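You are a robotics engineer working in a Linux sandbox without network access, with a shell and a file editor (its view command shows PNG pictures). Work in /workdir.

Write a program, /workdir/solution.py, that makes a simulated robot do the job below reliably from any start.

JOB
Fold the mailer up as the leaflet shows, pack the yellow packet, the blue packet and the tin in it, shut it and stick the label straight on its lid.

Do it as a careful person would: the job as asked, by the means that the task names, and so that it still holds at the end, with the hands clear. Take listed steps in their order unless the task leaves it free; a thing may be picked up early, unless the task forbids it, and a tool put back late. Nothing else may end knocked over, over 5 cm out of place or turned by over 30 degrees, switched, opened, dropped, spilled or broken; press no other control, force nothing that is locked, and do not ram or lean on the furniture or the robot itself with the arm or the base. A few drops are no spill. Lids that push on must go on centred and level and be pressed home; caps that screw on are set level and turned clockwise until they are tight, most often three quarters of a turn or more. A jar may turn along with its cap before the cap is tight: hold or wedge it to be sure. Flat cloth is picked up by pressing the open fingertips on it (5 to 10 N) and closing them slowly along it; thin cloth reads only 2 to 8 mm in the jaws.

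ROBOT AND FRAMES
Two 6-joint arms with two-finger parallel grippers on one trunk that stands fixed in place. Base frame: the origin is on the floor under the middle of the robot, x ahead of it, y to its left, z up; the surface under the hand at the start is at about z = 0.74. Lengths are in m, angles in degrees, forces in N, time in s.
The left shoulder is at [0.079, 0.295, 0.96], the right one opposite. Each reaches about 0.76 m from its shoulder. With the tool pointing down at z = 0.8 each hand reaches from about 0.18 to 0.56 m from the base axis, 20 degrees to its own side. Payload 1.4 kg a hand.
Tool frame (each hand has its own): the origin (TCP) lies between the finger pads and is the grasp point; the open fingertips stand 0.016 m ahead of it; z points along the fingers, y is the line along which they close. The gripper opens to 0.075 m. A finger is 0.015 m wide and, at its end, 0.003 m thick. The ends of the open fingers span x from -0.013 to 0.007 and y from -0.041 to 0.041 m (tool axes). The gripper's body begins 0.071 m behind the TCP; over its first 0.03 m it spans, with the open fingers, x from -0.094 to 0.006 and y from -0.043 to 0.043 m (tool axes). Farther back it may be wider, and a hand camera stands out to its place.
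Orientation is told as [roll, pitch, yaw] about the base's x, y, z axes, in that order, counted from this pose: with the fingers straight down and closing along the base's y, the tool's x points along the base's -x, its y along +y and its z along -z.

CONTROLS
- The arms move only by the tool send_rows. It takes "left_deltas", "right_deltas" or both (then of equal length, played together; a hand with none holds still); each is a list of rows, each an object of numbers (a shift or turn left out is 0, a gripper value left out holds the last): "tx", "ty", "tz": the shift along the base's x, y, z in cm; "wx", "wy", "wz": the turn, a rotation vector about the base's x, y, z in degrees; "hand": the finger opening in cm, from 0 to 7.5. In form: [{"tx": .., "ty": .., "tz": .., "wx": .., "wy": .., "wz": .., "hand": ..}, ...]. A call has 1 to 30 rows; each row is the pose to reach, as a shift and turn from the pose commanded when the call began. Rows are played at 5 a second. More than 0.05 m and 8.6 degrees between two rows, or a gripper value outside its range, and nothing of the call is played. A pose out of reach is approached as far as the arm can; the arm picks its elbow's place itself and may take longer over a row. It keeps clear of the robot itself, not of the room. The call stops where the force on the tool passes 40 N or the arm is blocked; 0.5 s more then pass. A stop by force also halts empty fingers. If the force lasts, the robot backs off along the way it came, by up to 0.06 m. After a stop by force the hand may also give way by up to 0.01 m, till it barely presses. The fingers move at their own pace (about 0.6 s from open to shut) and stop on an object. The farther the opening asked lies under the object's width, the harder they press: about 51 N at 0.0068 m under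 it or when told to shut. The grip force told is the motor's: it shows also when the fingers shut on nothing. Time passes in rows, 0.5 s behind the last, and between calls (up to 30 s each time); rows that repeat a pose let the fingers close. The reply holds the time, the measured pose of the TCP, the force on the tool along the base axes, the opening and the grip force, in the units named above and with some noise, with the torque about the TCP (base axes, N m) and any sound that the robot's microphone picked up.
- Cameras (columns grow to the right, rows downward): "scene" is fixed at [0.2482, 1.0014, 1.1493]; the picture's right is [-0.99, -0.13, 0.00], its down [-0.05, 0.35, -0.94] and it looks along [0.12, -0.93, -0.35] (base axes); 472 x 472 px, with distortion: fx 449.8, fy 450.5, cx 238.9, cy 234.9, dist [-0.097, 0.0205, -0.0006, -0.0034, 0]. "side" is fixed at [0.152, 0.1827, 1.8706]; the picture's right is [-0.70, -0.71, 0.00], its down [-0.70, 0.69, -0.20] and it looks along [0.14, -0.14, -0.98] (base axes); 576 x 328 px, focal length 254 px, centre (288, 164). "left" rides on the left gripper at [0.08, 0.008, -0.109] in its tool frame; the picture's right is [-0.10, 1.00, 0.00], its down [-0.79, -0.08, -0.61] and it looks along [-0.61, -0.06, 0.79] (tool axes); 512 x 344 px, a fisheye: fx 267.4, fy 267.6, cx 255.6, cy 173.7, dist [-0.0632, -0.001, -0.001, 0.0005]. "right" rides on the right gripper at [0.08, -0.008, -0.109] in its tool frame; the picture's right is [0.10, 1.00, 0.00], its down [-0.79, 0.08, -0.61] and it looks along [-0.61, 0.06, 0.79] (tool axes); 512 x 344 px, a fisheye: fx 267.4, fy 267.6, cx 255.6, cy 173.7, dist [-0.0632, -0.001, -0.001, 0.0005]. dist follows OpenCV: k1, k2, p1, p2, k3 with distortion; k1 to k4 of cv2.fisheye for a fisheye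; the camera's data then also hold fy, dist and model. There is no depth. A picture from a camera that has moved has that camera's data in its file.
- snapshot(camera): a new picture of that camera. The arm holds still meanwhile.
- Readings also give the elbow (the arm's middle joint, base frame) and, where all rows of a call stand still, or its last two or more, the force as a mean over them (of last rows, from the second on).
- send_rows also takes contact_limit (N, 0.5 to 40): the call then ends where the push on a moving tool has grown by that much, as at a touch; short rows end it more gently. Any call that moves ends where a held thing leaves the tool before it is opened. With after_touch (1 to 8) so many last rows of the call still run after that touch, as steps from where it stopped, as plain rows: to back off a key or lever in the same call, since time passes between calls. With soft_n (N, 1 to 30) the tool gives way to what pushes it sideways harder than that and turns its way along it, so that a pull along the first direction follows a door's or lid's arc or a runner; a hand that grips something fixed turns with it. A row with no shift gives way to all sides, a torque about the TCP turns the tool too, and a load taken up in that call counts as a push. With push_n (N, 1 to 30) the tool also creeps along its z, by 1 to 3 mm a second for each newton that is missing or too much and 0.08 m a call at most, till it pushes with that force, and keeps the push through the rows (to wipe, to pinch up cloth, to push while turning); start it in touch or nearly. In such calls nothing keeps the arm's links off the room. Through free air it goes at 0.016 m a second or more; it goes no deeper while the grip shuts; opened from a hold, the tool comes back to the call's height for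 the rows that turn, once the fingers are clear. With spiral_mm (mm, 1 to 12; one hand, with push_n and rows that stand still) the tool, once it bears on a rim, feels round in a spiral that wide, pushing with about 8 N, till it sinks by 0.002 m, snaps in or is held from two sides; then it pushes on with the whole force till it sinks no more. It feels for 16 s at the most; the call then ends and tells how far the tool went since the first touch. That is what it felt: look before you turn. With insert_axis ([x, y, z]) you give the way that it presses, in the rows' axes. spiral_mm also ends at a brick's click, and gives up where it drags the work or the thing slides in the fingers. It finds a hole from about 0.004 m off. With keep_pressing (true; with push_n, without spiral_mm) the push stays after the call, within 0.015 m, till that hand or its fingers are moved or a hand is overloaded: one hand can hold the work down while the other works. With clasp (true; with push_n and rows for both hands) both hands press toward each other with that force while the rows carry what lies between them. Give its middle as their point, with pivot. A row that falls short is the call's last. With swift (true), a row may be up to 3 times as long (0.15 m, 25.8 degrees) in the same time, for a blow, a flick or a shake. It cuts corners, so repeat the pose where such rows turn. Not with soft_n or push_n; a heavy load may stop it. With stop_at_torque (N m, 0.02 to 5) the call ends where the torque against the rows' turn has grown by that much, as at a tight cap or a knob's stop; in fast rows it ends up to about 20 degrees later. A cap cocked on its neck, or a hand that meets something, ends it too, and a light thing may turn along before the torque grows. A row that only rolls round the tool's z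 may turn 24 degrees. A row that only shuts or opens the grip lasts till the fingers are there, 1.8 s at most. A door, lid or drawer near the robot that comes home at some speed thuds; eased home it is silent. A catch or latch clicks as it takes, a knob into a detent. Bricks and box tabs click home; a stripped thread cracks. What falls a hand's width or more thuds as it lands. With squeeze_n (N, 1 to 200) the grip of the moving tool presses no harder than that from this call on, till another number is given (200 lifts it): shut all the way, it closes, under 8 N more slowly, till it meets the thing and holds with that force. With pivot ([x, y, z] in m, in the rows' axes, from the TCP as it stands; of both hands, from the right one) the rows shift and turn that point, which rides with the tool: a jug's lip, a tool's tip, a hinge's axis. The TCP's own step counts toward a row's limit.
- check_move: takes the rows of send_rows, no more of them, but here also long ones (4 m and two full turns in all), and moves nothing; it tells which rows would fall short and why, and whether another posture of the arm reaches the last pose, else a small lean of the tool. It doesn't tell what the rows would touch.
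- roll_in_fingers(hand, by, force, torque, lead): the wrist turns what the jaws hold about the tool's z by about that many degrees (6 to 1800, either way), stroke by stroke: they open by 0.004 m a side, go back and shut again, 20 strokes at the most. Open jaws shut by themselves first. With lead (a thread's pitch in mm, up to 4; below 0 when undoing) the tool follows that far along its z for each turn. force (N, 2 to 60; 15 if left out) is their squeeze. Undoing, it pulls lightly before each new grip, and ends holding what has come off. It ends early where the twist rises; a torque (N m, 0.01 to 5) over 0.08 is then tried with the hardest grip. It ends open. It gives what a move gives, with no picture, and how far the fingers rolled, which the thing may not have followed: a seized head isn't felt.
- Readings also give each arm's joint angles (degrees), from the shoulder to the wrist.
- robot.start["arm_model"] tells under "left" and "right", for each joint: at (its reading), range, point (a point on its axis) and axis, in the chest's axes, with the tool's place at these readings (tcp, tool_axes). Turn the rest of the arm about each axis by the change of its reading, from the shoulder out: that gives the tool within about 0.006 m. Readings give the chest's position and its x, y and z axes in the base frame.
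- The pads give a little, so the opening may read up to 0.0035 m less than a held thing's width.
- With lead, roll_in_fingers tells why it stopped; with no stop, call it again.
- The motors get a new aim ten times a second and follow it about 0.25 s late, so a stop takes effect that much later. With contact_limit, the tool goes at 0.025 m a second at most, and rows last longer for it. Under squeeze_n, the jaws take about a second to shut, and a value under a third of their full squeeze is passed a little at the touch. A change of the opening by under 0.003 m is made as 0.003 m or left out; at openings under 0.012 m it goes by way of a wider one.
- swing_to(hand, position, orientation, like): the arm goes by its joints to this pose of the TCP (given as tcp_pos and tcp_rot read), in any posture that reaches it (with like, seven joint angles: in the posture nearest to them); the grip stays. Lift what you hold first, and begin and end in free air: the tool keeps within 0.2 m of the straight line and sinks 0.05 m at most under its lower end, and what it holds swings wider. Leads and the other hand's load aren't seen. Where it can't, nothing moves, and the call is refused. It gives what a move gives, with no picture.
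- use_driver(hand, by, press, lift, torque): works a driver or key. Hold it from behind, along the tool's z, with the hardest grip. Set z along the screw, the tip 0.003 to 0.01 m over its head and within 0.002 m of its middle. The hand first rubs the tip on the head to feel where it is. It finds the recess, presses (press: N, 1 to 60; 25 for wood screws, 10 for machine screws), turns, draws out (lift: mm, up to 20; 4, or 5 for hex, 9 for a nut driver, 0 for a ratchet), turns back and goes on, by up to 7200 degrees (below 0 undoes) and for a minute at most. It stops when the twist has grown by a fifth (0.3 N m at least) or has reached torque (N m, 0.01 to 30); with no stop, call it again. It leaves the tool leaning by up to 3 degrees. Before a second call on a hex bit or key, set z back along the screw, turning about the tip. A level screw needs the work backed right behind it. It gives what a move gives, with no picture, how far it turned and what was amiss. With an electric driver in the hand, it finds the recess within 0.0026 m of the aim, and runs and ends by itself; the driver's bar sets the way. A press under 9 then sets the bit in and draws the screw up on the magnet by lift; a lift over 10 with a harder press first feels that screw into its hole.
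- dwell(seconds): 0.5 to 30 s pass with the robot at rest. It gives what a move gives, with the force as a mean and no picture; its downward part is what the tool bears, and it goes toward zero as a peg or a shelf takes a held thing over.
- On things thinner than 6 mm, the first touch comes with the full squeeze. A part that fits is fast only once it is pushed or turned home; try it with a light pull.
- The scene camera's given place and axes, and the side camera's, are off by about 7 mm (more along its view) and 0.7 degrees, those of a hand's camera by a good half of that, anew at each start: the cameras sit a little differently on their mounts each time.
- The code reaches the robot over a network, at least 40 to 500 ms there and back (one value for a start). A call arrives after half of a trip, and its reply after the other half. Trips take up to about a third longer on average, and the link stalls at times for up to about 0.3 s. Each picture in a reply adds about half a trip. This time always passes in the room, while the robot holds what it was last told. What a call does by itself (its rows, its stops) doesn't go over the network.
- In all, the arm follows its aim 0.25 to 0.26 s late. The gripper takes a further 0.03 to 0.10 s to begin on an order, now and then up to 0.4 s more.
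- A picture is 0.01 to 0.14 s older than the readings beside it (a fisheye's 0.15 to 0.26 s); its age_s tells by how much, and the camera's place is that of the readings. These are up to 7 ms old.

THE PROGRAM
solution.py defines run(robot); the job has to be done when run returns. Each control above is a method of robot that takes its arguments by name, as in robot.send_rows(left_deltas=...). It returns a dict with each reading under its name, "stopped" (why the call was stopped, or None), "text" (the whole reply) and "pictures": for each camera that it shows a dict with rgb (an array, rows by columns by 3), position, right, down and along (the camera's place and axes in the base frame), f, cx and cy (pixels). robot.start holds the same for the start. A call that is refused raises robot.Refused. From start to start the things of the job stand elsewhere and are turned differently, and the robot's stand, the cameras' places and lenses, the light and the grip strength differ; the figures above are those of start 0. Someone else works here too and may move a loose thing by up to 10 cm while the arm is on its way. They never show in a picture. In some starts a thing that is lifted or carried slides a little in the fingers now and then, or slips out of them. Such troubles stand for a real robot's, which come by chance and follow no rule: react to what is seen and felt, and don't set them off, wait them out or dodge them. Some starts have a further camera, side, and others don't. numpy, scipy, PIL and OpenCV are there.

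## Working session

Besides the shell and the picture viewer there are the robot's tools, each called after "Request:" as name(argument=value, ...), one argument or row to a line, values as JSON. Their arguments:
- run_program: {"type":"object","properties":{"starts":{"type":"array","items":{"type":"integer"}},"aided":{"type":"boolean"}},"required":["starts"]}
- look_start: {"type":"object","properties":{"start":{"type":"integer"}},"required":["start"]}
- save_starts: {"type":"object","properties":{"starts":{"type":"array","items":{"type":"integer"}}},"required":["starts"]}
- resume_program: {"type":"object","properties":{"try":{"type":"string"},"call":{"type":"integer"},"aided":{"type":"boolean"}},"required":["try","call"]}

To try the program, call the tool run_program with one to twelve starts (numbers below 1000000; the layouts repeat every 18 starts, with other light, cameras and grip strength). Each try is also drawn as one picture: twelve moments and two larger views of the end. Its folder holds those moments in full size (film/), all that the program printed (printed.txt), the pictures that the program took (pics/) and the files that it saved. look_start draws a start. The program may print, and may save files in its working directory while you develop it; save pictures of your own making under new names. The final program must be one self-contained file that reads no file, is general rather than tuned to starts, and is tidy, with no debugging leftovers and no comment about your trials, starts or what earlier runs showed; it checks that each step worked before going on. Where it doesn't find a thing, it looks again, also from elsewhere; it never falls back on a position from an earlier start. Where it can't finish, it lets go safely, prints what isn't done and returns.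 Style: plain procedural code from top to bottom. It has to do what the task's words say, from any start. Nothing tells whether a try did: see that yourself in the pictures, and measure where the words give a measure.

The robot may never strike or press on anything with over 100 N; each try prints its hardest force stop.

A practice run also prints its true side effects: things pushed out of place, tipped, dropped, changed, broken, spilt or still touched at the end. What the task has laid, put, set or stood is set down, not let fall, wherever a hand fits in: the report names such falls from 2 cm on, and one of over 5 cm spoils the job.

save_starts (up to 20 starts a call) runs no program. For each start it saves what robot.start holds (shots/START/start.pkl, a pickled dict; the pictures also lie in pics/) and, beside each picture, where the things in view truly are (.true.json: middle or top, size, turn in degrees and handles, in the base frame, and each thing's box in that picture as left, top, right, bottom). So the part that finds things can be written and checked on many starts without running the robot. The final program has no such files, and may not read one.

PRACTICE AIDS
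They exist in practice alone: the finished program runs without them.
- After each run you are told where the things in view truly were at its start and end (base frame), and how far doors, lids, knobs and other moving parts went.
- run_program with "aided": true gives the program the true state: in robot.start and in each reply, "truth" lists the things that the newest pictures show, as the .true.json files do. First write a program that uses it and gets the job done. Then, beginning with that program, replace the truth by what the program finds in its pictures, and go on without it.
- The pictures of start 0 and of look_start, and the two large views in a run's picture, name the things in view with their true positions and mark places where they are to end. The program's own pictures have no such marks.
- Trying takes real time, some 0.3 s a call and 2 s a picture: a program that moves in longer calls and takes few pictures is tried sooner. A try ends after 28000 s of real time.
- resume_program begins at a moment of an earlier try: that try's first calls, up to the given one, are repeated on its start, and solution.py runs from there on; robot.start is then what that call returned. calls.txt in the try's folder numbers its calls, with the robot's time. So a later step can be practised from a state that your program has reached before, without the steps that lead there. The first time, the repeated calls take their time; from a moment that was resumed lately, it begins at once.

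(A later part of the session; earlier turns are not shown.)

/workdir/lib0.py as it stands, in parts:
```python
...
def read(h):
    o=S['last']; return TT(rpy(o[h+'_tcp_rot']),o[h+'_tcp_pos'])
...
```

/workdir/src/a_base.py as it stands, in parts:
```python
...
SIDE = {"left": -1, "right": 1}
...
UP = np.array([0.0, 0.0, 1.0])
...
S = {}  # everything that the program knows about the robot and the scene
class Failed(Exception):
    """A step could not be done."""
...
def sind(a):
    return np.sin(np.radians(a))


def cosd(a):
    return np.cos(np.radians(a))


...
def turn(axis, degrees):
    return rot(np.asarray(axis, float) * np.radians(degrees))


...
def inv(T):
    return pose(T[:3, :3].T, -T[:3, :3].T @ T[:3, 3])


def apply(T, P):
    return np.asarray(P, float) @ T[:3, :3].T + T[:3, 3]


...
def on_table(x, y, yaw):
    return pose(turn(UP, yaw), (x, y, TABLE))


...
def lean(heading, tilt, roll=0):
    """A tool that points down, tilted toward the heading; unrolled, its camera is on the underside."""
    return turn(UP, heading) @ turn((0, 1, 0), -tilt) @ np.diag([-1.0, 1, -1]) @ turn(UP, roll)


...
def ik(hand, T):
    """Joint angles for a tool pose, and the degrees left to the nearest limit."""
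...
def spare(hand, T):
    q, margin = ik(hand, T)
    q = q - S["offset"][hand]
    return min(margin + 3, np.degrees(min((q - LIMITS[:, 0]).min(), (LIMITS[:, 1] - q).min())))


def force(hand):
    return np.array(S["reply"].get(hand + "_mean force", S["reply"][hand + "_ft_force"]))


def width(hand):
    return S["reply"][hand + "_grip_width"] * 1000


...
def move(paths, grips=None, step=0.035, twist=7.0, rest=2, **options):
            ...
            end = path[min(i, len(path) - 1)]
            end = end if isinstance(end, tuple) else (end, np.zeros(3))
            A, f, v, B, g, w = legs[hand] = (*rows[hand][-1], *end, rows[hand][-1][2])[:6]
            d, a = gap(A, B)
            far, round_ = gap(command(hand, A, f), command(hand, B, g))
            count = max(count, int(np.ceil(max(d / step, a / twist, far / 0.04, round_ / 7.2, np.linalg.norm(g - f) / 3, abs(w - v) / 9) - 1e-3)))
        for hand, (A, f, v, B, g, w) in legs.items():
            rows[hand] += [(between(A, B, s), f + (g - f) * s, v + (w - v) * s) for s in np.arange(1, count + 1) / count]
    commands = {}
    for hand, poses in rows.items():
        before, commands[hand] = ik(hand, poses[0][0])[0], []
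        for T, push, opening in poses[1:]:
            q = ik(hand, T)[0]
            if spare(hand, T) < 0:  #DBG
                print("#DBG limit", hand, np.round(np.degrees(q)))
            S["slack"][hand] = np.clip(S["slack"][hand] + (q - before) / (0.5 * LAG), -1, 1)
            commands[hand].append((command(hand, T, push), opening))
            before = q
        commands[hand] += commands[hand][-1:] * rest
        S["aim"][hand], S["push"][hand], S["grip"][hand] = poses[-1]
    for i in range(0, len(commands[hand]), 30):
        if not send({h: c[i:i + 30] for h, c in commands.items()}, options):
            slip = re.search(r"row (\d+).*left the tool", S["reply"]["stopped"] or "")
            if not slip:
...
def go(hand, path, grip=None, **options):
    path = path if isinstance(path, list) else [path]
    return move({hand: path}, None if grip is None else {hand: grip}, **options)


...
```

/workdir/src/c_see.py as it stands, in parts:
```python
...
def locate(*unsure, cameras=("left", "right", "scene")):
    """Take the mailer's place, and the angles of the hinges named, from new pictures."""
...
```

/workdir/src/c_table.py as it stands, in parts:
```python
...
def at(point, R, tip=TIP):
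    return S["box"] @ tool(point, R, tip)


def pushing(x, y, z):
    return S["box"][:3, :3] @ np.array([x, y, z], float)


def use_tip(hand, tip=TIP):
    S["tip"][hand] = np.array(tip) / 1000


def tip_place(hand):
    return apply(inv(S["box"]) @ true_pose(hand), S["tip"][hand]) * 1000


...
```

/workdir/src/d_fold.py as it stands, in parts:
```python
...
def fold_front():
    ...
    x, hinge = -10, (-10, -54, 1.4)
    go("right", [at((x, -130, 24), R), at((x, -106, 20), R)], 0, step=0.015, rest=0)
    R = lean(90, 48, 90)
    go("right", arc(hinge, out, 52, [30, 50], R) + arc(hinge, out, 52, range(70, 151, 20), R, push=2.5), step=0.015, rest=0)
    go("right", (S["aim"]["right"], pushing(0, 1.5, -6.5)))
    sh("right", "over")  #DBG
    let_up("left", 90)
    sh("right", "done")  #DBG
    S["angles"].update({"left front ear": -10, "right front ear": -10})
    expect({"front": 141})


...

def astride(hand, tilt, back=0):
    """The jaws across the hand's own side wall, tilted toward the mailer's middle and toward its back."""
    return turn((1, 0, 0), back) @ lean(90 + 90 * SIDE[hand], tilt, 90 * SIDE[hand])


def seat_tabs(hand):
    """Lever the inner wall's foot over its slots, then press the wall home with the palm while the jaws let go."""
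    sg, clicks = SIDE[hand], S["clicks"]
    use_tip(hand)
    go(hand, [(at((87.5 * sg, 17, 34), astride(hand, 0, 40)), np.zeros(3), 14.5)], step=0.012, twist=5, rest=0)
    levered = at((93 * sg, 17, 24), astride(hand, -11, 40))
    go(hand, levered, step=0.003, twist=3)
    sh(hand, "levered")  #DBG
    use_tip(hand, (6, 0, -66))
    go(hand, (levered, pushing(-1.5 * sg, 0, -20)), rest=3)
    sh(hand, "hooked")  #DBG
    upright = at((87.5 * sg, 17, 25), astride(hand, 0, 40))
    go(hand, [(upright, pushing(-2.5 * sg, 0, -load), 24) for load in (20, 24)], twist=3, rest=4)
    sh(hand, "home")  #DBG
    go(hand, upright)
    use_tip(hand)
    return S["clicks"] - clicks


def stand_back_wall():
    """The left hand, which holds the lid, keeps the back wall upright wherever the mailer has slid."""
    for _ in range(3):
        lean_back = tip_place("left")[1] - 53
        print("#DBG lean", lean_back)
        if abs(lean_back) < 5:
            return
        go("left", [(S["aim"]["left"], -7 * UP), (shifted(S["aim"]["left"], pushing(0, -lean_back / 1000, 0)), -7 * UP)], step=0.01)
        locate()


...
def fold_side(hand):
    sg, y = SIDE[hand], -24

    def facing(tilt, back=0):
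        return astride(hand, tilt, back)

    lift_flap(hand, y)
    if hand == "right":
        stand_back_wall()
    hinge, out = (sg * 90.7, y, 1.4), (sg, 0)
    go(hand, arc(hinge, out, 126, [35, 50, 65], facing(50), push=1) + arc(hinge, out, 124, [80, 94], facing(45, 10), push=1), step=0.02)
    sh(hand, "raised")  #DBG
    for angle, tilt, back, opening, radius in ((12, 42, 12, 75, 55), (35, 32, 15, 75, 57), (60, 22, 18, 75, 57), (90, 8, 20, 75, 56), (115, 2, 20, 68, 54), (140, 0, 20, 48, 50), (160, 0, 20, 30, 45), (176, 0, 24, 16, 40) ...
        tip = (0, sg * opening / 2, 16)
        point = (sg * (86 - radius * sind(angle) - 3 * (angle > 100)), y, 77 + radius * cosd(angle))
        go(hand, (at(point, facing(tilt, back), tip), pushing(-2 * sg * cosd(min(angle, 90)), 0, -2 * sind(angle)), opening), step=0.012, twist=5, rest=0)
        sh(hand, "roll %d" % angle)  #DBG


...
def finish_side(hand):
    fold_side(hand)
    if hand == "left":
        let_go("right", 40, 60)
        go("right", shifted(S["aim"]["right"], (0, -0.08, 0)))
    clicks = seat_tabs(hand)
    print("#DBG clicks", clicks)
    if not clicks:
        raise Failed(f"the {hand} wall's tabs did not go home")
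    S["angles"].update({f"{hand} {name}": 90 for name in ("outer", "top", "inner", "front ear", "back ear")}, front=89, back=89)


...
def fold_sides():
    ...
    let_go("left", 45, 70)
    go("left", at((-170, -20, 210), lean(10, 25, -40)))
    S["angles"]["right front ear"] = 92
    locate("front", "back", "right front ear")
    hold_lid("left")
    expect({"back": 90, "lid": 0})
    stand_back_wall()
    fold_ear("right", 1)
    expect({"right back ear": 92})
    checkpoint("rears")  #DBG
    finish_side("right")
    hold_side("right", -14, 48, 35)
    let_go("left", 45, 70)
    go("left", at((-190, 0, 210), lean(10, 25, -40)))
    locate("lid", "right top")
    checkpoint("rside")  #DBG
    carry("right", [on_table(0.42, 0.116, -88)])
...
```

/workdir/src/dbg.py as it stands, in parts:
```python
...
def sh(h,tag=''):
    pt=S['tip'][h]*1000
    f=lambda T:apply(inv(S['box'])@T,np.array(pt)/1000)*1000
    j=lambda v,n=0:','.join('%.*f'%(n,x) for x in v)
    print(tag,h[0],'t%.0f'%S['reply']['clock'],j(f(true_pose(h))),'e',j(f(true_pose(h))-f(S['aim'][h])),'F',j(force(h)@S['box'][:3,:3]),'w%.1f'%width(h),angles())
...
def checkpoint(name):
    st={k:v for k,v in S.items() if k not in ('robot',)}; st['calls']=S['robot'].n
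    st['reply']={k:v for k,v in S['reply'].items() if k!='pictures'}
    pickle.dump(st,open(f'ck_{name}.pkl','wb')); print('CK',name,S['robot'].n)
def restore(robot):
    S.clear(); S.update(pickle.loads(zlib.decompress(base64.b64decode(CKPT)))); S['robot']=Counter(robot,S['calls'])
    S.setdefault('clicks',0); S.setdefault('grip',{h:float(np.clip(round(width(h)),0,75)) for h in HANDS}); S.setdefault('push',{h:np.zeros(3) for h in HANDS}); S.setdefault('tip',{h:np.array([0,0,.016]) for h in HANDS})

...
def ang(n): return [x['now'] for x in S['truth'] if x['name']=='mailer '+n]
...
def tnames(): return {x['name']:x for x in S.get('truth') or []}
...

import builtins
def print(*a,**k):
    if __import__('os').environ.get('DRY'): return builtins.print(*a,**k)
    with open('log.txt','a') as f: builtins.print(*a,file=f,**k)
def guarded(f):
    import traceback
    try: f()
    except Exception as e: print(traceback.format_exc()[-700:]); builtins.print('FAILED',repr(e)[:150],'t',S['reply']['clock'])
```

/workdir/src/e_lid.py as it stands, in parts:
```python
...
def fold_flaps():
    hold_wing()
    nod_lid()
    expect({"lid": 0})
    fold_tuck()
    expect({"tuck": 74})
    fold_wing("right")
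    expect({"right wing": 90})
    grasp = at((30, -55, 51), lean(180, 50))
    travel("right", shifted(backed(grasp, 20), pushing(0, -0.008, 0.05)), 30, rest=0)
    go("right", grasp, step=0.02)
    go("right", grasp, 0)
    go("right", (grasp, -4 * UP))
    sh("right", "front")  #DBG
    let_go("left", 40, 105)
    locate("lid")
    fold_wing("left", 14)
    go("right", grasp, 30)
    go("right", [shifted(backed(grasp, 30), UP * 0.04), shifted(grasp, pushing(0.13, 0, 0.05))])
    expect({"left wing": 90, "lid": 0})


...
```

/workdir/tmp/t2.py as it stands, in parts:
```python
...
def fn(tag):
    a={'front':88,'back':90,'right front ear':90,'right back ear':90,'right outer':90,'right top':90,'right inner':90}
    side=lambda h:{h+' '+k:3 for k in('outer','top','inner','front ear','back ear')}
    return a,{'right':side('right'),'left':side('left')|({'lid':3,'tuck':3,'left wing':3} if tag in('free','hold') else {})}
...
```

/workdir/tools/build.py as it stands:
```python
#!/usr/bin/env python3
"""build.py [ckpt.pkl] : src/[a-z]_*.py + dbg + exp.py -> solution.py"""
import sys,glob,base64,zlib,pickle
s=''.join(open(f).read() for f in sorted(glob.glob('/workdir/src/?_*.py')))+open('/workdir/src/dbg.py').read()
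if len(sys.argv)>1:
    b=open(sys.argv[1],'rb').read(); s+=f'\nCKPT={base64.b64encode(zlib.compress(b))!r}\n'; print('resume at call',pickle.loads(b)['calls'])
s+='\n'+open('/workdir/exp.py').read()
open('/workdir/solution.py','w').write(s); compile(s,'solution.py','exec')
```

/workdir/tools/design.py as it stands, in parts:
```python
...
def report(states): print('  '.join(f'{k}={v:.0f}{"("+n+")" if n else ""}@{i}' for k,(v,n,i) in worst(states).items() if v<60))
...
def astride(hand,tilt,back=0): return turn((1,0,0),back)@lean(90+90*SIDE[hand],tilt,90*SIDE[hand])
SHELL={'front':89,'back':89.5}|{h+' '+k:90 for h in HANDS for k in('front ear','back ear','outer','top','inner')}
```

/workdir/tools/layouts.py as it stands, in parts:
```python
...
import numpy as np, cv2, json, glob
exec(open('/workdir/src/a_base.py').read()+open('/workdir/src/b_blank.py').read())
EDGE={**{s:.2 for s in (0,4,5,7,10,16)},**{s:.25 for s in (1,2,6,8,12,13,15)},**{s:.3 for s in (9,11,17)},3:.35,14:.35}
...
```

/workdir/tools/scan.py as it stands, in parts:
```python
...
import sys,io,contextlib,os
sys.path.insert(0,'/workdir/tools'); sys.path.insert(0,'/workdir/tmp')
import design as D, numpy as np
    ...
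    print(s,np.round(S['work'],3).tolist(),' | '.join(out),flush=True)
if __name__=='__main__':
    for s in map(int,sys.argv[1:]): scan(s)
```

```bash
cd /workdir; ls runs/049_start5 runs/053_start5 | head -40; for r in 048 049 052 053; do echo == $r; grep -vE '^!! (truth|row)' runs/${r}_start5/printed.txt | cut -c1-170 | tail -22; done; for s in 116 121; do echo == $s; N=70 tools/lg 063 $s "roll 140" "ZZZ" "^(roll|lev|hook|home|!! h)"; done
```

```text
runs/049_start5:
calls.txt
ck_palm.pkl
film
film.png
printed.txt
solution.py

runs/053_start5:
calls.txt
ck_rolled.pkl
ck_seated.pkl
film
film.png
printed.txt
solution.py
== 048
in t400.0 w14.5 [89.9, 69.4, 108.9] X 82.43 z 3.05 [-2. -2.  1.] [88. 19. 32.]
tilt 5 t401.9 w14.5 [89.8, 69.2, 107.3] X 80.12 z 3.20 [-0.  0.  0.] [87. 19. 33.]
tilt 8 t403.6 w13.3 [90.3, 68.7, 111.2] X 84.51 z 3.04 [-2. -3.  1.] [89. 18. 33.]
tilt 11 t405.4 w14.7 [90.3, 68.8, 111.2] X 84.64 z 3.03 [-3. -6.  1.] [88. 17. 33.]
touch t407.5 w14.8 [90.3, 68.9, 111.1] X 84.63 z 3.02 [-1. -2.  4.] [88. 17. 33.]
press 5 t409.4 w15.0 [90.3, 69.6, 110.4] X 84.61 z 2.95 [-3. -4.  8.] [ 75. -39.  89.]
press 10 t411.4 w14.9 [90.3, 70.0, 110.0] X 84.59 z 2.90 [-1. -1. 13.] [ 75. -40.  88.]
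press 16 t413.3 w15.0 [90.3, 72.6, 107.5] X 84.63 z 2.62 [-1. -2. 17.] [ 74. -41.  85.]
press 22 t415.2 w15.4 [90.3, 74.0, 106.2] X 84.71 z 2.47 [-1. -3. 21.] [ 74. -43.  81.]
off t418.2 w15.4 [90.3, 74.2, 106.0] X 84.70 z 2.45 [-3. -5.  2.] [ 75. -39.  86.]
CK palm 164
open t419.9 w30.4 [89.8, 73.7, 105.5] X 83.44 z 2.57 [ 1.  2. -1.] [ 89. -39.  92.]
== 049
open t419.9 w24.4 [89.8, 74.0, 105.3] X 83.56 z 2.53 [ 1.  1. -1.] [89. 18. 28.] [] [89.0] [np.float64(7.6)]
touch t421.6 w24.4 [89.8, 74.0, 105.3] X 83.56 z 2.53 [-1. -2.  1.] [89. 18. 25.] [] [89.0] [np.float64(7.6)]
!! heard: click, click
press 8 t423.8 w24.4 [89.7, 80.5, 98.9] X 83.52 z 1.81 [1. 2. 8.] [ 90. -41.  79.] [87.7] [89.1] [np.float64(2.4)]
press 15 t426.0 w24.3 [89.7, 80.9, 98.8] X 83.90 z 1.76 [-0.  0. 14.] [ 90. -42.  77.] [87.9] [89.2] [np.float64(2.4)]
press 20 t427.9 w24.3 [89.7, 85.6, 94.7] X 84.60 z 1.22 [ 0.  0. 17.] [ 90. -43.  76.] [87.9] [89.2] [np.float64(2.4)]
press 24 t429.9 w24.3 [89.6, 90.4, 90.0] X 84.71 z 0.68 [ 1.  1. 21.] [ 91. -45.  73.] [87.9] [89.2] [np.float64(2.4)]
press 27 t431.5 w24.3 [89.6, 90.4, 89.9] X 84.58 z 0.68 [ 1.  1. 24.] [ 92. -46.  71.] [87.9] [89.3] [np.float64(2.4)]
press 30 t433.2 w24.3 [89.6, 90.5, 89.9] X 84.71 z 0.67 [ 1.  1. 27.] [ 91. -46.  71.] [87.9] [89.3] [np.float64(2.4)]
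off t436.5 w24.4 [89.6, 89.6, 89.9] X 83.55 z 0.78 [ 0.  0. -0.] [ 90. -40.  80.] [87.9] [89.3] [np.float64(2.4)]
open t438.1 w30.4 [89.6, 89.6, 89.9] X 83.55 z 0.78 [ 0.  0. -1.] [89. 17. 32.] [] [89.3] [np.float64(2.4)]
CK palm 174
== 052
hold r t456 86,-13,49 e -1,1,1 F -0,-1,0 w8.8 fw=88 bw=89 |400 126 742 -82 t0
!! left hand out of reach, approached as far as the arm can: row 4 (row 4: the arm would meet the robot's body; short by 0.012 m and 0.0 degrees)
#DBG stop left None ["row 4 (row 4: the arm would meet the robot's body; short by 0.012 m and 0.0 degrees)"]
ear l t470 -51,-39,37 e 2,1,1 F -1,1,0 w0.0 lfe=172 fw=88 |406 121 741 -82 t0
ears l t473 -168,-19,44 e 1,-0,-1 F -1,-0,-1 w0.0 lfe=96 fw=88 |406 121 741 -82 t0
ear l t484 -39,35,54 e 5,3,3 F -1,-1,1 w23.8 lbe=172 bw=89 lfe=96 |404 121 741 -82 t0
ears l t488 -167,19,71 e 1,1,3 F 1,-1,-2 w0.0 fw=88 |405 121 742 -82 t0
CK ears 194
Traceback (most recent call last):
  File "solution.py", line 921, in run
    if min(ang('left front ear')+ang('left back ear'))<80: return
       ~~~^^^^^^^^^^^^^^^^^^^^^^^^^^^^^^^^^^^^^^^^^^^^
ValueError: min() iterable argument is empty
== 053
raised l t500 -193,-24,78 e 4,-0,2 F -2,1,-1 w0.0 liw=8 lwt=9 fw=88 low=32 |403 120 741 -82 t0
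raised l t503 -79,-25,128 e 3,-1,1 F -2,2,-0 w0.0 liw=8 lwt=9 fw=88 |403 120 741 -82 t0
roll 12 l t505 -95,-21,113 e 7,-2,4 F 0,2,1 w74.7 liw=12 lwt=13 lfe=96 low=90 |403 120 741 -82 t0
roll 35 l t506 -80,-21,107 e 4,-2,2 F -1,1,1 w74.6 liw=14 lwt=29 lfe=96 low=90 |403 120 741 -82 t0
roll 60 l t508 -67,-22,93 e 4,-2,1 F 1,2,0 w74.6 liw=14 lwt=51 lfe=96 low=90 |403 120 741 -82 t0
roll 90 l t510 -63,-25,73 e 4,-3,1 F -1,-3,1 w74.7 liw=13 lwt=79 lfe=96 low=90 lbe=95 |403 120 741 -82 t0
roll 115 l t511 -65,-26,53 e 4,-3,0 F -1,0,3 w67.7 liw=15 lfe=96 lwt=98 low=90 lbe=95 |403 120 741 -82 t0
roll 140 l t512 -70,-25,40 e 5,-1,2 F 1,-1,4 w47.8 lfe=95 liw=34 lwt=99 low=90 lbe=95 |403 119 741 -82 t0
roll 160 l t514 -78,-24,36 e 5,-0,1 F 1,1,1 w29.6 lfe=94 liw=54 low=90 lwt=99 lbe=94 |403 118 741 -82 t0
!! stopped in row 1 (left hand): the held thing left the tool; the commanded pose is now the measured one
#DBG stop left stopped in row 1 (left hand): the held thing left the tool; the commanded pose is now the measured one []
#DBG stop right stopped in row 1 (left hand): the held thing left the tool; the commanded pose is now the measured one []
roll 176 l t517 -88,-25,36 e 0,-1,-1 F 2,2,1 w16.0 lfe=90 liw=110 low=90 lwt=69 lbe=90 |404 120 742 -82 t0
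CK rolled 209
free r t522 165,-51,100 e 1,-2,-4 F -1,2,-0 w39.8 lfe=90 liw=110 low=90 lwt=69 lbe=90 fw=88 |404 120 741 -82 t0
levered l t526 -90,19,26 e 3,2,2 F -1,-1,1 w13.8 low=90 liw=111 lbe=90 lfe=90 lwt=69 bw=89 fw=88 |412 118 742 -77 t0
!! heard: click, click
hooked l t529 -75,-41,78 e 2,-2,-4 F -0,0,14 w14.1 low=90 liw=100 lbe=90 lfe=90 lwt=80 bw=89 fw=89 |412 118 741 -77 t0
home l t532 -92,-47,75 e -5,-7,-9 F 0,3,17 w23.1 low=90 liw=93 lbe=90 lfe=90 lwt=87 bw=89 |400 113 765 -84 t15
clicks 2
seated l t535 -86,19,25 e 1,2,0 F -1,-0,-1 w22.5 liw=93 low=90 lbe=90 lwt=87 lfe=90 bw=89 fw=89 |396 123 741 -85 t0
CK seated 217
== 116
roll 140 r t538 68,-24,40 e -7,0,2 F 4,-5,2 w48.0 rfe=90 riw=45 row=90 rwt=90 rbe=92 fw=84 bw=90 |428 176 741 -81 t0
roll 160 r t539 78,-21,37 e -5,3,3 F -2,1,1 w30.3 rfe=90 riw=62 row=90 rwt=91 rbe=92 fw=84 bw=90 |428 176 741 -81 t0
roll 176 r t542 84,-23,39 e -4,1,2 F 4,-3,-0 w14.4 rfe=90 riw=99 row=89 rwt=74 rbe=90 fw=84 |427 176 742 -81 t0
levered r t548 89,9,36 e -4,-8,12 F 6,-6,6 w15.9 rfe=90 riw=110 row=90 rwt=70 rbe=90 lid=3 fw=84 |448 184 741 -79 t0
hooked r t551 74,-48,89 e -3,-9,8 F 5,-5,23 w16.5 rfe=90 riw=105 row=90 rwt=75 rbe=90 lid=3 fw=84 |448 184 741 -79 t0
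home r t552 75,-45,78 e 0,0,0 F -5,4,-0 w26.4 row=90 rfe=90 riw=106 rbe=90 rwt=74 fw=81 bw=90 |445 179 744 -80 t1
== 121
roll 140 r t438 70,-24,42 e -5,0,3 F 2,-4,2 w48.1 rfe=90 riw=41 rwt=92 row=89 rbe=92 fw=84 bw=89 |422 175 741 -81 t0
roll 160 r t440 80,-21,39 e -3,3,4 F -2,2,1 w27.8 rfe=92 riw=62 row=90 rwt=92 rbe=92 fw=84 |422 175 741 -81 t0
roll 176 r t440 84,-23,40 e -5,1,3 F -4,4,0 w17.1 rfe=89 riw=85 row=89 rwt=83 rbe=89 fw=84 |422 175 741 -81 t0
levered r t444 82,8,39 e -11,-9,15 F 8,-7,6 w16.8 rfe=92 riw=102 row=90 rwt=71 rbe=93 lid=6 fw=84 |449 185 741 -82 t0
hooked r t446 70,-49,92 e -8,-10,10 F 4,-6,24 w15.7 rfe=91 riw=109 row=90 rwt=69 rbe=91 lid=6 fw=84 |449 185 741 -82 t0
home r t447 72,-42,79 e 0,0,0 F -1,1,0 w26.1 rfe=90 row=90 riw=103 rwt=66 rbe=90 lid=4 fw=80 bw=91 |449 180 743 -82 t1
```

```bash
cd /workdir; for r in 043 044 045 046 047; do echo == $r; grep -vE '^!! (truth|row)|DBG stop' runs/${r}_start5/printed.txt | cut -c1-150 | tail -14; done; sed -n '/^def run/,$p' runs/047_start5/solution.py | cut -c1-220; sed -n '/^def run/,$p' runs/048_start5/solution.py | cut -c1-220
```

```text
== 043
9 r t354 88,-23,37 e 0,0,0 F 1,-2,-0 w12.8 rfe=90 riw=110 row=90 rwt=69 rbe=90 lid=4 fw=83 |410 168 742 -80 t0
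down r t356 87,-21,34 e -0,1,4 F -1,1,2 w8.8 rfe=90 riw=110 row=90 rwt=70 rbe=90 lid=4 fw=83 |410 168 742 -80 t0
25 r t358 87,-22,32 e -0,0,2 F -2,1,0 w25.1 rfe=89 row=89 riw=101 rwt=68 rbe=89 lid=4 fw=83 |411 168 742 -81 t0
tilted r t361 83,17,27 e -4,-1,-3 F -3,2,-1 w25.0 riw=98 row=89 rbe=89 rfe=89 rwt=67 bw=90 fw=83 |415 168 742 -80 t0
11 r t367 87,17,27 e -0,-1,-3 F -1,0,-0 w11.3 row=90 riw=109 rbe=90 rfe=90 rwt=69 bw=90 |415 169 742 -80 t0
down r t369 87,17,25 e -1,-1,5 F 2,-2,3 w11.3 row=90 riw=109 rbe=90 rfe=90 rwt=69 bw=90 |415 169 742 -80 t0
press 6 r t371 88,-40,80 e 1,-1,1 F 2,-3,8 w11.3 row=90 riw=109 rbe=90 rfe=90 rwt=69 bw=90 fw=83 |415 169 742 -80 t0
press 12 r t372 88,-41,79 e 0,-2,0 F 1,-1,13 w11.3 row=90 riw=109 rbe=90 rfe=90 rwt=69 bw=90 fw=83 |415 169 742 -80 t0
press 20 r t374 88,-42,77 e 1,-3,-2 F 0,-1,20 w11.2 row=90 riw=109 rbe=90 rfe=90 rwt=70 bw=90 fw=83 |415 169 742 -80 t0
off r t377 88,-39,82 e 0,0,3 F 2,-2,1 w11.3 row=90 riw=109 rbe=90 rfe=90 rwt=69 bw=90 fw=83 |415 169 742 -80 t0
CK palm 144
open r t379 87,-39,82 e -1,0,3 F 1,-1,1 w30.3 row=90 riw=109 rbe=90 rfe=90 rwt=69 bw=90 fw=83 |415 169 741 -80 t0
== 044
a w11.3 [89.9, 69.4, 108.8] [-1. -1.  7.] ['stopped', 'text', 'clock', "right joints allow a turn about the tool's z of", 'chest position', 'chest axe
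b w9.0 [90.3, 69.3, 110.7] [-2. -2.  7.] 
c w9.0 [90.1, 71.2, 108.9] [-0.  1. 16.] 
d w8.4 [90.3, 71.2, 108.9] [-1. -1. 15.] 
e w14.6 [90.1, 69.4, 109.1] [-1. -1. 17.] 
f w40.5 [89.9, 69.4, 109.1] [-0.  0.  1.] 
g w40.5 [89.9, 69.4, 109.0] [ 1.  1. -1.] 
CK off 153
== 045
!! stopped in row 3 (right hand): the held thing left the tool; the commanded pose is now the measured one
9 t353.2 w8.8 [90.0, 69.7, 110.4] [-2. -2.  0.]
0 t356.4 w8.5 [90.1, 70.3, 109.8] [-2. -2.  0.]
30 t358.1 w30.5 [89.9, 69.4, 109.4] [-1. -1. -0.]
low t360.4 w30.5 [89.9, 69.3, 109.3] [0. 0. 0.]
w16 t362.7 w15.5 [89.9, 69.3, 109.2] [0. 0. 0.]
30 t364.4 w30.5 [89.9, 69.3, 109.2] [-1. -1.  0.]
w12 t366.7 w12.5 [89.8, 69.3, 108.6] [-1. -1.  0.]
30 t368.4 w29.6 [89.4, 68.5, 102.2] [0. 1. 0.]
w0 t370.8 w8.4 [90.0, 69.6, 110.5] [0. 0. 0.]
30 t372.6 w30.4 [89.4, 70.6, 101.1] [1. 1. 1.]
== 046
press 16 t410.5 w8.6 [90.1, 70.0, 110.1] [-3. -2. 16.] [ 88. -39.  83.]
press 26 t412.9 w8.7 [90.3, 70.5, 109.6] [-3. -1. 25.] [ 89. -42.  78.]
!! stops so far: 1
!! stopped in row 3 (right hand): the arm was blocked; the commanded pose is now the measured one
wiggle 2 t415.0 w8.7 [90.3, 70.8, 109.3] [-4. -0. 24.] [ 87. -38.  86.]
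!! stops so far: 1
wiggle -2 t418.1 w8.7 [90.3, 71.2, 108.9] [-6. -5. 26.] [ 88. -43.  74.]
!! stops so far: 1
wiggle 0 t419.6 w8.8 [90.3, 71.5, 108.6] [-5. -3. 26.] [ 89. -42.  74.]
!! stops so far: 1
off t422.7 w8.7 [90.3, 71.3, 108.8] [-1. -1.  4.] [ 87. -36.  86.]
CK palm 163
!! stops so far: 1
open t424.5 w29.7 [89.9, 69.3, 109.5] [-0.  0.  1.] [ 88. -41.  82.]
== 047
in t400.2 w25.5 [89.9, 69.4, 108.9] X 82.43 z 3.05 [-2. -2.  0.] [80. 20. 32.]
push 1 t401.9 w25.6 [89.9, 69.3, 108.9] X 82.31 z 3.06 [ 1.  3. -0.] [84. 20. 30.]
push 2 t403.5 w25.7 [89.9, 69.3, 108.9] X 82.31 z 3.06 [ 0.  3. -1.] [85. 20. 30.]
touch t405.7 w25.6 [89.9, 69.3, 108.9] X 82.31 z 3.06 [-1.  1.  1.] [84. 21. 28.]
press 5 t407.6 w25.6 [89.9, 69.3, 109.0] X 82.44 z 3.06 [-1.  2.  5.] [84. 18. 21.]
press 10 t409.4 w25.5 [89.9, 69.4, 108.9] X 82.43 z 3.05 [-2.  2. 10.] [85. 17. 20.]
press 16 t411.6 w25.4 [89.9, 69.5, 108.8] X 82.43 z 3.04 [-3.  2. 15.] [86. 16. 17.]
press 22 t413.7 w25.2 [89.9, 69.6, 108.7] X 82.42 z 3.03 [-3.  3. 21.] [87. 13. 14.]
off t416.6 w25.5 [89.9, 69.5, 108.8] X 82.43 z 3.04 [ 0.  0. -0.] [82. 19. 24.]
CK palm 163
open t418.1 w30.5 [89.9, 69.4, 108.8] X 82.30 z 3.05 [ 0.  0. -1.] [77. 16. 33.]
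def run(robot):
    restore(robot); robot=S['robot']; sync(); sg=1; hand='right'
    def facing(tilt, back=0):
        return turn((1, 0, 0), back) @ lean(90 + 90 * sg, tilt, 90 * sg)
    def sh2(t):
        a=[ang('right '+n)[0] if ang('right '+n) else np.nan for n in('outer wall','wall top','inner wall')]; c=np.cumsum(a)
        print(t,'t%.1f w%.1f'%(S['reply']['clock'],width(hand)),a,'X %.2f z %.2f'%(90.8+cosd(c)@[73.08,6.6,73.9],1.5+sind(c)@[73.08,6.6,73.9]),force(hand).round(),tip_place(hand).round())
    go('left',(S['aim']['left'],-5*UP))
    R=facing(0,40); pad=(0,12.5,16); use_tip(hand,pad)
    go(hand,at((80,17,29),R,pad),25,step=.005,squeeze_n=200); sh2('in')
    for f in (1,2):
        go(hand,(at((83,17,29),R,pad),pushing(f,0,0)),step=.002); sh2('push %d'%f)
    T=at((83,17,22),R,pad)
    go(hand,(T,pushing(2,0,0)),step=.002); sh2('touch')
    for f in (5,10,16,22):
        go(hand,(T,pushing(2,0.3*f,-f)),rest=3); sh2('press %d'%f)
    go(hand,T); sh2('off'); checkpoint('palm')
    go(hand,at((87.5,17,35),R),30); sh2('open')
def run(robot):
    restore(robot); robot=S['robot']; sync(); sg=1; hand='right'
    def facing(tilt, back=0):
        return turn((1, 0, 0), back) @ lean(90 + 90 * sg, tilt, 90 * sg)
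    def sh2(t):
        a=[ang('right '+n)[0] if ang('right '+n) else np.nan for n in('outer wall','wall top','inner wall')]; c=np.cumsum(a)
        print(t,'t%.1f w%.1f'%(S['reply']['clock'],width(hand)),a,'X %.2f z %.2f'%(90.8+cosd(c)@[73.08,6.6,73.9],1.5+sind(c)@[73.08,6.6,73.9]),force(hand).round(),tip_place(hand).round())
    go('left',(S['aim']['left'],-5*UP))
    use_tip(hand)
    go(hand,at((87.5,17,30),facing(0,40)),14,step=.005,squeeze_n=200); sh2('in')
    for t in (5,8,11):
        go(hand,at((87.5+t*.5,17,30),facing(-t,40)),twist=2); sh2('tilt %d'%t)
    T=at((93,17,23),facing(-11,40))
    go(hand,T,step=.002); sh2('touch')
    use_tip(hand,(6,0,-66))
    for f in (5,10,16,22):
        go(hand,(T,pushing(0,0,-f)),rest=3); sh2('press %d'%f)
    go(hand,T); sh2('off'); checkpoint('palm')
    go(hand,at((87.5,17,35),facing(0,40)),30); sh2('open')
```

```bash
cd /workdir; cat > tmp/r1.py <<'EOF'
import sys; sys.path.insert(0,'/workdir/tools')
from design import *
def states(hand,table,box):
    sg=SIDE[hand]; S['box']=box; out=[]
    if hand=='right': hold=('left',(at((-62,54,158),turn((1,0,0),1)@lean(0,30,180)),2.5)); A={'front':85,'back':90,'right front ear':90,'right back ear':90,'right outer':90}
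    else: hold=('right',(at((87.5,-14,48),astride('right',0,35)),9)); A=dict(SHELL)
    for angle,tilt,back,opening,radius,y in table:
        tip=(0,sg*opening/2,16); point=(sg*(86-radius*sind(angle)-3*(angle>100)),y,77+radius*cosd(angle))
        a=dict(A); a[hand+' top']=min(angle,92); a[hand+' inner']=max(angle-92,0)
        out.append((box,a,{hand:(at(point,astride(hand,tilt,back),tip),opening),hold[0]:hold[1]},{hand:{hand+' '+k:3 for k in('outer','top','inner','front ear','back ear')},hold[0]:{'lid':3,'left wing':3} if hand=='right' else {'right '+k:3 for k in('outer','top','inner','front ear','back ear')}}))
    return out
OLD=[(12,42,12,75,55,-24),(35,32,15,75,57,-24),(60,22,18,75,57,-24),(90,8,20,75,56,-24),(115,2,20,68,54,-24),(140,0,20,48,50,-24),(160,0,20,30,45,-24)]
NEW=[(12,42,12,75,55,-24),(35,32,18,75,57,-18),(60,22,24,75,57,-11),(90,8,30,75,56,-3),(115,2,35,68,54,5),(140,-2,39,48,52,12),(160,-4,40,30,50,15)]
if __name__=='__main__':
  for name,T in(('old',OLD),('new',NEW)):
    for hand,box in(('right',on_table(.41,.16,-82)),('right',on_table(.43,.175,-81)),('left',on_table(.42,.116,-88)),('left',on_table(.415,.1,-90))):
        print(name,hand,end=' '); report(states(hand,T,box))
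EOF
python3 tmp/r1.py; for s in 112 115; do echo == $s; N=14 tools/lg 063 $s "CK back" "ZZZ"; done
```

```text
old right r card=5(tuck)@1  r joint=36(far)@4  l card=-1(tuck)@0  l joint=29(q6)@0  hands=48@4
old right r card=5(tuck)@1  r joint=22(far)@4  l card=-1(tuck)@0  l joint=30(q6)@0  hands=49@4
old left l card=3(tuck)@6  l joint=45(q5)@0  r card=12(front)@0  hands=31@4
old left l card=3(tuck)@6  l joint=45(q5)@0  r card=12(front)@0  hands=30@4
new right r card=3(right wing)@2  r table=54@6  r joint=49(far)@4  l card=-1(tuck)@0  l joint=29(q6)@0  hands=58@4
new right r card=3(right wing)@2  r table=54@6  r joint=39(far)@3  l card=-1(tuck)@0  l joint=30(q6)@0  hands=59@4
new left l card=4(left wing)@2  l table=54@6  l joint=39(q3)@6  r card=12(front)@0  hands=14@5
new left l card=4(left wing)@2  l table=54@6  l joint=40(q3)@6  r card=12(front)@0  hands=12@5
== 112
CK back 192
stop left None ["row 5 (row 5: the arm would meet the robot's body; short by 0.022 m and 0.0 degrees)"]
LOC 9 t386 share 0.87 doubt 1.6 moved -4,-4,-1 err -1.6,-5.5,-0.5 t0 front 83(2)/nan back 81(2)/81
!! the left forearm leant on something, up to 4 N
grasp l t394 -35,-56,34 e 0,0,0 F -0,0,-0 w0.0 bw=101 fw=84 lfe=-4 |402 -69 741 11 t0
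carried l t399 -41,-62,30 e -5,-6,-4 F 0,-1,0 w0.0 bw=81 |402 -69 741 11 t0
CK held 202
LOC 10 t399 share 0.23 doubt 2.9 moved 47,16,3 err 72.6,173.3,-90.2 t0 front 80(8)/nan back 100(2)/81
   SUBST ['pose', 'back'] OFF []
stop right None ['row 11 (row 11: joint 4 at its end (1 is at the shoulder); short by 0.01 m and 2.0 degrees)']
stop right None ['row 1 (row 1: joint 4 at its end (1 is at the shoulder); short by 0.01 m and 2.0 degrees)']
stop right None ['row 2 (row 2: joint 4 at its end (1 is at the shoulder); short by 0.011 m and 2.0 degrees)']
ear r t405 9,-215,153 e 0,0,0 F -1,0,0 w0.0 fw=84 bw=81 rfe=-4 lfe=-4 |402 -69 741 11 t0
stop right None ['row 1 (row 1: joint 4 at its end (1 is at the shoulder); short by 0.007 m and 2.0 degrees)']
== 115
CK back 197
stop left None ["row 4 (row 4: the arm would meet the robot's body; short by 0.015 m and 0.0 degrees)"]
LOC 9 t411 share 0.94 doubt 1.4 moved -1,-2,-0 err -0.1,-1.0,0.1 t0 front 82(2)/nan back 82(2)/82
!! the left forearm leant on something, up to 6 N
grasp l t421 -38,-60,36 e 0,0,0 F -0,0,0 w0.0 bw=102 fw=84 |366 -64 742 13 t0
carried l t425 -42,-66,33 e -4,-6,-3 F -0,-1,0 w0.0 bw=82 |366 -64 741 13 t0
CK held 207
LOC 10 t425 share 0.18 doubt 3.5 moved 36,-7,3 err 80.5,185.9,-90.0 t0 front 82(15)/nan back 99(2)/82
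   SUBST ['pose', 'back'] OFF []
stop right None ['row 12 (row 12: joint 4 at its end (1 is at the shoulder); short by 0.021 m and 5.0 degrees)']
stop right None ['row 1 (row 1: joint 4 at its end (1 is at the shoulder); short by 0.01 m and 2.0 degrees)']
stop right None ['row 2 (row 2: joint 4 at its end (1 is at the shoulder); short by 0.011 m and 2.0 degrees)']
ear r t432 45,-206,143 e 0,0,0 F 1,-0,-0 w0.0 fw=84 bw=82 |366 -64 741 13 t0
stop right None ['row 1 (row 1: joint 4 at its end (1 is at the shoulder); short by 0.007 m and 2.0 degrees)']
```

```bash
cd /workdir; cp exp.py tmp/exp_full.py; python3 - <<'EOF'
import re
p='src/d_fold.py'; s=open(p).read()
a=s.index('def seat_tabs'); b=s.index('def stand_back_wall')
s=s[:a]+'''def seat_tabs(hand, ways=((4, 8), (2, 14), (6, 6), (0, 10))):
    """Pinch the inner wall's foot over its slots, then press the wall home with the palm while the jaws let go."""
    sg, clicks = SIDE[hand], S["clicks"]
    for tilt, squeeze in ways:
        R = turn((0, 1, 0), -tilt * sg) @ astride(hand, 0, 40)
        use_tip(hand, PALM)
        go(hand, at((87.5 * sg, -42, 88), R, PALM), 36, step=0.012, twist=5)
        locate()
        T = at((87.5 * sg, -42, 79), R, PALM)
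        go(hand, [T, (T, pushing(-0.5 * sg, 0.5, -3))], step=0.003)
        s2(hand, "on")  #DBG
        go(hand, (T, S["push"][hand]), 0, squeeze_n=squeeze, rest=10)
        s2(hand, "pinched")  #DBG
        for load, opening in ((10, 0), (18, 0), (18, 22), (23, 22)):
            go(hand, (T, pushing(-0.16 * load * sg, 0.08 * load, -load)), opening, rest=4)
            s2(hand, "press %d" % load)  #DBG
        go(hand, T, squeeze_n=200)
        s2(hand, "off")  #DBG
        if S["clicks"] > clicks:
            return use_tip(hand)
    raise Failed(f"the {hand} wall's tabs did not go home")


'''+s[b:]
s=s.replace('''def astride(hand''','''PALM = (6, 0, -66)


def astride(hand''',1)
s=s.replace(', (160, 0, 20, 30, 45), (176, 0, 24, 16, 40)):',', (160, 0, 20, 30, 45)):')
s=s.replace('''        sh(hand, "roll %d" % angle)  #DBG
''','''    sh(hand, "rolled")  #DBG
    use_tip(hand)
    T = at((87.5 * sg, y, 33), facing(0, 22))
    go(hand, (T, np.zeros(3), 15), step=0.006, rest=0)
    go(hand, T, 0, squeeze_n=30, rest=8)
    s2(hand, "shut")  #DBG
    go(hand, T, 36, rest=4)
    s2(hand, "opened")  #DBG
''')
s=s.replace('''    clicks = seat_tabs(hand)
    print("#DBG clicks", clicks)
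    if not clicks:
        raise Failed(f"the {hand} wall's tabs did not go home")
''','''    seat_tabs(hand)
''')
open(p,'w').write(s)
p='src/a_base.py'; s=open(p).read()
s=s.replace('''            if spare(hand, T) < 0:  #DBG
                print("#DBG limit", hand, np.round(np.degrees(q)))
''','')
s=s.replace('''    commands = {}
    for hand, poses in rows.items():
''','''    commands = {}
    dbg_rows(rows)  #DBG
    for hand, poses in rows.items():
''')
open(p,'w').write(s)
p='src/dbg.py'; s=open(p).read()
s=s.replace('''import builtins''','''def dbg_rows(rows):
    for h,r in rows.items():
        m,T=min(((spare(h,x[0]),x[0]) for x in r),key=lambda a:a[0])
        if m<0: print('LIMIT',h,'%.0f'%m,np.round(np.degrees(ik(h,T)[0])))
def s2(h,t):
    a=[ang(h+' '+n)[0] if ang(h+' '+n) else np.nan for n in('outer wall','wall top','inner wall')]; c=np.cumsum(a); m=tnames().get('mailer')
    e=tip_place(h)-apply(inv(S['box'])@S['aim'][h],S['tip'][h])*1000
    print(t,'t%.0f w%.1f'%(S['reply']['clock'],width(h)),*a,'X%.1f z%.1f'%(90.8+cosd(c)@[73.08,6.6,73.9],1.5+sind(c)@[73.08,6.6,73.9]),'F%.0f,%.0f,%.0f'%tuple(force(h)@S['box'][:3,:3]),'e%.0f,%.0f,%.0f'%tuple(e),'|%.0f %.0f %.0f t%.0f'%(*np.array(m['centre'][:2])*1000,m['yaw'],m['tilt']) if m else '')
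import builtins''',1)
open(p,'w').write(s)
EOF
cat > exp.py <<'EOF'
def run(robot):
    restore(robot)
    def job():
        fold_side('right'); checkpoint('pinched')
        seat_tabs('right')
    guarded(job)
EOF
python3 tools/build.py runs/063_start114/ck_rears.pkl
```

```text
resume at call 229
```

Request:
resume_program(
  try="063_start114",
  call=229,
  aided=true,
)

```text
start 114: the program ran to its end; ended at 587 s after 62 calls; force stops 0; side effects: refill lid is still touched; refill left dust is still touched; refill right side is still touched; refill right inner is still touched; refill right roll is still touched; picture: runs/064_start114/film.png
truly, at the start (base frame, m): mailer middle [0.408, -0.07, 0.741], turned -80.0 degrees; packet middle [0.383, 0.315, 0.748], turned 112.0 degrees; mailer inside top [0.412, -0.07, 0.743], turned -80.0 degrees; packet middle [0.492, 0.282, 0.748], turned -97.0 degrees; tin middle [0.547, 0.143, 0.748], turned -142.0 degrees; label middle [0.513, -0.341, 0.815], turned -91.0 degrees; mailer front wall middle [0.319, -0.086, 0.741], turned to -0.0 degrees (shut 90.0, open 0.0); mailer left inner wall middle [0.373, 0.133, 0.741], turned to 0.0 degrees (shut 90.0, open 0.0); mailer right front ear middle [0.339, -0.195, 0.741], turned to -0.0 degrees (shut 90.0, open 0.0); mailer left wall top middle [0.38, 0.095, 0.741], turned to 0.0 degrees (shut 90.0, open 0.0); mailer left front ear middle [0.301, 0.024, 0.741], turned to -0.0 degrees (shut 90.0, open 0.0); mailer right outer wall middle [0.43, -0.196, 0.741], turned to -0.0 degrees (shut 90.0, open 0.0); mailer left outer wall middle [0.386, 0.055, 0.741], turned to -0.0 degrees (shut 90.0, open 0.0); mailer right wall top middle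 [0.437, -0.235, 0.741], turned to 0.0 degrees (shut 90.0, open 0.0); mailer back wall middle [0.498, -0.055, 0.741], turned to -0.0 degrees (shut 90.0, open 0.0); mailer left back ear middle [0.477, 0.055, 0.741], turned to 0.0 degrees (shut 90.0, open 0.0)
truly, at the end (base frame, m): mailer middle [0.432, 0.166, 0.741], turned -81.0 degrees; packet middle [0.372, 0.529, 0.748], turned -105.0 degrees; mailer inside top [0.436, 0.167, 0.743], turned -81.0 degrees; packet middle [0.45, 0.525, 0.748], turned -105.0 degrees; label middle [0.513, -0.341, 0.815], turned -91.0 degrees; mailer right inner wall middle [0.443, 0.091, 0.78], turned to 82.9 degrees (shut 90.0, open 0.0); mailer right outer wall middle [0.445, 0.076, 0.778], turned to 89.3 degrees (shut 90.0, open 0.0); mailer right back ear middle [0.475, 0.084, 0.777], turned to 89.5 degrees (shut 90.0, open 0.0); mailer right front ear middle [0.412, 0.075, 0.779], turned to 89.5 degrees (shut 90.0, open 0.0); mailer right wall top middle [0.445, 0.079, 0.815], turned to 84.3 degrees (shut 90.0, open 0.0); mailer left lid wing middle [0.468, 0.28, 0.866], turned to 0.2 degrees (shut 90.0, open 0.0); mailer tuck flap middle [0.481, 0.174, 0.952], turned to 1.3 degrees (shut 90.0, open 0.0); mailer lid middle [0.484, 0.174, 0.867], turned to 1.8 degrees (shut 90.0, open 0.0); mailer back wall middle [0.485, 0.174, 0.778], turned to 89.7 degrees (shut 90.0, open 0.0); mailer front wall middle [0.375, 0.158, 0.778], turned to 84.7 degrees (shut 90.0, open 0.0); mailer right lid wing middle [0.5, 0.069, 0.866], turned to 0.1 degrees (shut 90.0, open 0.0)
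truly, parts that move: mailer front wall turns from 90 (shut) to 0 (open) degrees: -0 at the start, -0 to 142.6 on the way, 84.7 at the end; mailer left inner wall turns from 90 (shut) to 0 (open) degrees: 0 at the start, 0 to 0 on the way, -0 at the end; mailer right front ear turns from 90 (shut) to 0 (open) degrees: -0 at the start, -13.5 to 161.8 on the way, 89.5 at the end; mailer left wall top turns from 90 (shut) to 0 (open) degrees: 0 at the start, 0 to 0.1 on the way, 0 at the end; mailer left front ear turns from 90 (shut) to 0 (open) degrees: -0 at the start, -13.5 to 0.1 on the way, -1 at the end; mailer right outer wall turns from 90 (shut) to 0 (open) degrees: -0 at the start, -0.2 to 90.4 on the way, 89.3 at the end; mailer left outer wall turns from 90 (shut) to 0 (open) degrees: -0 at the start, -0.2 to 0.6 on the way, -0 at the end; mailer right wall top turns from 90 (shut) to 0 (open) degrees: 0 at the start, 0 to 98.4 on the way, 84.3 at the end
FAILED Failed("the right wall's tabs did not go home") t 586.9
```

```bash
cd /workdir; N=60 tools/lg 064 114 "rolled" "Traceback"
```

```text
rolled r t502 80,-24,40 e -3,0,6 F -4,4,2 w28.2 rfe=91 riw=55 row=90 rwt=98 rbe=92 fw=86 |430 166 741 -82 t0
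shut t506 w16.4 90.4 78.5 89.9 X69.5 z3.4 F1,0,3 e-3,1,6 |431 166 -82 t0
opened t508 w36.4 88.5 78.7 77.0 X54.1 z9.5 F-1,1,1 e-3,2,6 |431 166 -82 t0
CK pinched 247
LOC 16 t510 share 0.61 doubt 1.6 moved 1,5,1 err 2.6,1.4,0.0 t0 
   SUBST [] OFF ['right outer 27/89', 'right top 0/82', 'right inner 0/79']
on t514 w36.4 89.0 86.8 75.6 X61.9 z5.0 F-1,1,3 e-5,-0,0 |432 166 -81 t0
pinched t518 w25.4 90.2 84.2 81.7 X66.2 z3.5 F-1,-0,4 e-6,-0,0 |432 166 -81 t0
press 10 t520 w25.2 90.3 83.6 82.4 X66.4 z3.5 F1,-2,9 e-6,-1,-1 |432 166 -81 t0
press 18 t522 w25.2 90.3 83.7 82.3 X66.4 z3.5 F3,-3,17 e-7,-3,-3 |432 166 -81 t0
press 18 t524 w25.2 90.3 83.7 82.3 X66.4 z3.5 F2,-3,17 e-7,-3,-3 |432 166 -81 t0
press 23 t526 w25.4 90.2 84.0 82.0 X66.4 z3.5 F2,-1,22 e-8,-4,-4 |432 166 -81 t0
off t528 w22.6 90.4 79.2 88.6 X68.7 z3.4 F0,-1,1 e-5,1,2 |432 166 -81 t0
LOC 17 t530 share 0.61 doubt 1.7 moved 1,1,-0 err 3.3,2.0,-0.0 t0 
   SUBST [] OFF ['right outer 27/89', 'right top 0/79', 'right inner 0/81']
on t533 w35.6 89.0 85.8 77.5 X63.0 z4.8 F1,-2,3 e-3,-1,0 |432 166 -81 t0
pinched t537 w23.0 89.8 82.7 84.6 X68.0 z3.4 F0,-1,4 e-4,0,1 |432 166 -81 t0
press 10 t540 w22.4 89.9 81.6 85.9 X68.3 z3.4 F1,-2,10 e-5,-1,-1 |432 166 -81 t0
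press 18 t542 w22.2 90.1 80.8 86.9 X68.5 z3.4 F1,-1,18 e-6,-3,-2 |432 166 -81 t0
press 18 t544 w22.4 89.2 82.0 86.6 X69.7 z3.4 F2,-2,18 e-5,-3,-2 |432 166 -81 t0
press 23 t545 w22.6 89.2 82.0 86.5 X69.6 z3.4 F2,-2,23 e-5,-3,-3 |432 166 -81 t0
off t548 w22.4 89.3 76.9 93.8 X72.5 z3.4 F-1,1,0 e-2,1,2 |432 166 -81 t0
LOC 18 t549 share 0.60 doubt 1.6 moved -1,-1,0 err 2.0,1.0,-0.0 t0 
   SUBST [] OFF ['right outer 27/89', 'right top 0/77', 'right inner 0/88']
on t553 w36.4 89.1 83.2 82.6 X66.2 z4.1 F1,-1,3 e-5,-1,0 |432 166 -81 t0
pinched t557 w24.0 90.4 78.6 89.6 X69.2 z3.4 F0,0,4 e-7,-0,1 |432 166 -81 t0
press 10 t559 w23.8 90.4 78.5 89.8 X69.3 z3.4 F1,-1,10 e-7,-1,-1 |432 166 -81 t0
press 18 t561 w23.6 90.4 78.5 89.8 X69.3 z3.4 F1,-1,18 e-8,-2,-2 |432 166 -81 t0
press 18 t563 w23.6 90.4 78.5 89.8 X69.3 z3.4 F1,-1,18 e-8,-2,-2 |432 166 -81 t0
press 23 t565 w23.6 90.4 78.6 89.8 X69.5 z3.3 F2,-1,21 e-8,-3,-3 |432 166 -81 t0
off t568 w22.0 90.4 76.7 92.5 X70.5 z3.4 F1,-1,1 e-6,0,2 |432 166 -81 t0
LOC 19 t569 share 0.58 doubt 1.6 moved -0,1,-0 err 1.8,2.0,-0.1 t0 
   SUBST [] OFF ['right outer 27/89', 'right top 0/76', 'right inner 0/83']
on t572 w36.0 88.8 81.0 78.5 X58.5 z7.1 F0,-3,4 e-4,-0,1 |432 166 -81 t0
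pinched t576 w23.2 89.8 83.7 83.0 X67.2 z3.5 F1,-1,5 e-2,-0,0 |432 166 -81 t0
press 10 t578 w23.2 89.7 83.8 83.0 X67.4 z3.5 F0,-0,11 e-3,-1,-1 |432 166 -81 t0
press 18 t580 w23.2 89.4 84.8 82.1 X67.5 z3.4 F1,-1,18 e-4,-3,-3 |432 166 -81 t0
press 18 t582 w23.2 89.4 84.8 82.1 X67.5 z3.4 F1,-1,18 e-4,-3,-3 |432 166 -81 t0
press 23 t584 w23.2 89.4 84.6 82.3 X67.5 z3.5 F2,-2,23 e-4,-4,-4 |432 166 -81 t0
off t587 w22.6 89.3 84.3 82.9 X67.9 z3.5 F0,-1,2 e-2,0,1 |432 166 -81 t0
Traceback (most recent call last):
```

```bash
cd /workdir
python3 - <<'EOF'
p='src/d_fold.py'; s=open(p).read()
s=s.replace('''pushing(-2 * sg * cosd(min(angle, 90)), 0, -2 * sind(angle)), opening)''','''pushing(-2 * sg * cosd(min(angle, 90)), 0, -2 * sind(min(angle, 90))), opening)''')
s=s.replace('''    T = at((87.5 * sg, y, 33), facing(0, 22))
    go(hand, (T, np.zeros(3), 15), step=0.006, rest=0)
    go(hand, T, 0, squeeze_n=30, rest=8)
''','''    T = at((87.5 * sg, y, 28), facing(0, 22))
    go(hand, (T, -2 * UP, 24), step=0.006, rest=0)
    go(hand, T, 0, squeeze_n=200, rest=6)
''')
s=s.replace('''    s2(hand, "opened")  #DBG
''','''    s2(hand, "opened")  #DBG
    S["angles"].update({f"{hand} {name}": 90 for name in ("outer", "top", "inner", "front ear", "back ear")})
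''')
open(p,'w').write(s)
EOF
python3 tools/build.py runs/063_start114/ck_rears.pkl
```

```text
resume at call 229
```

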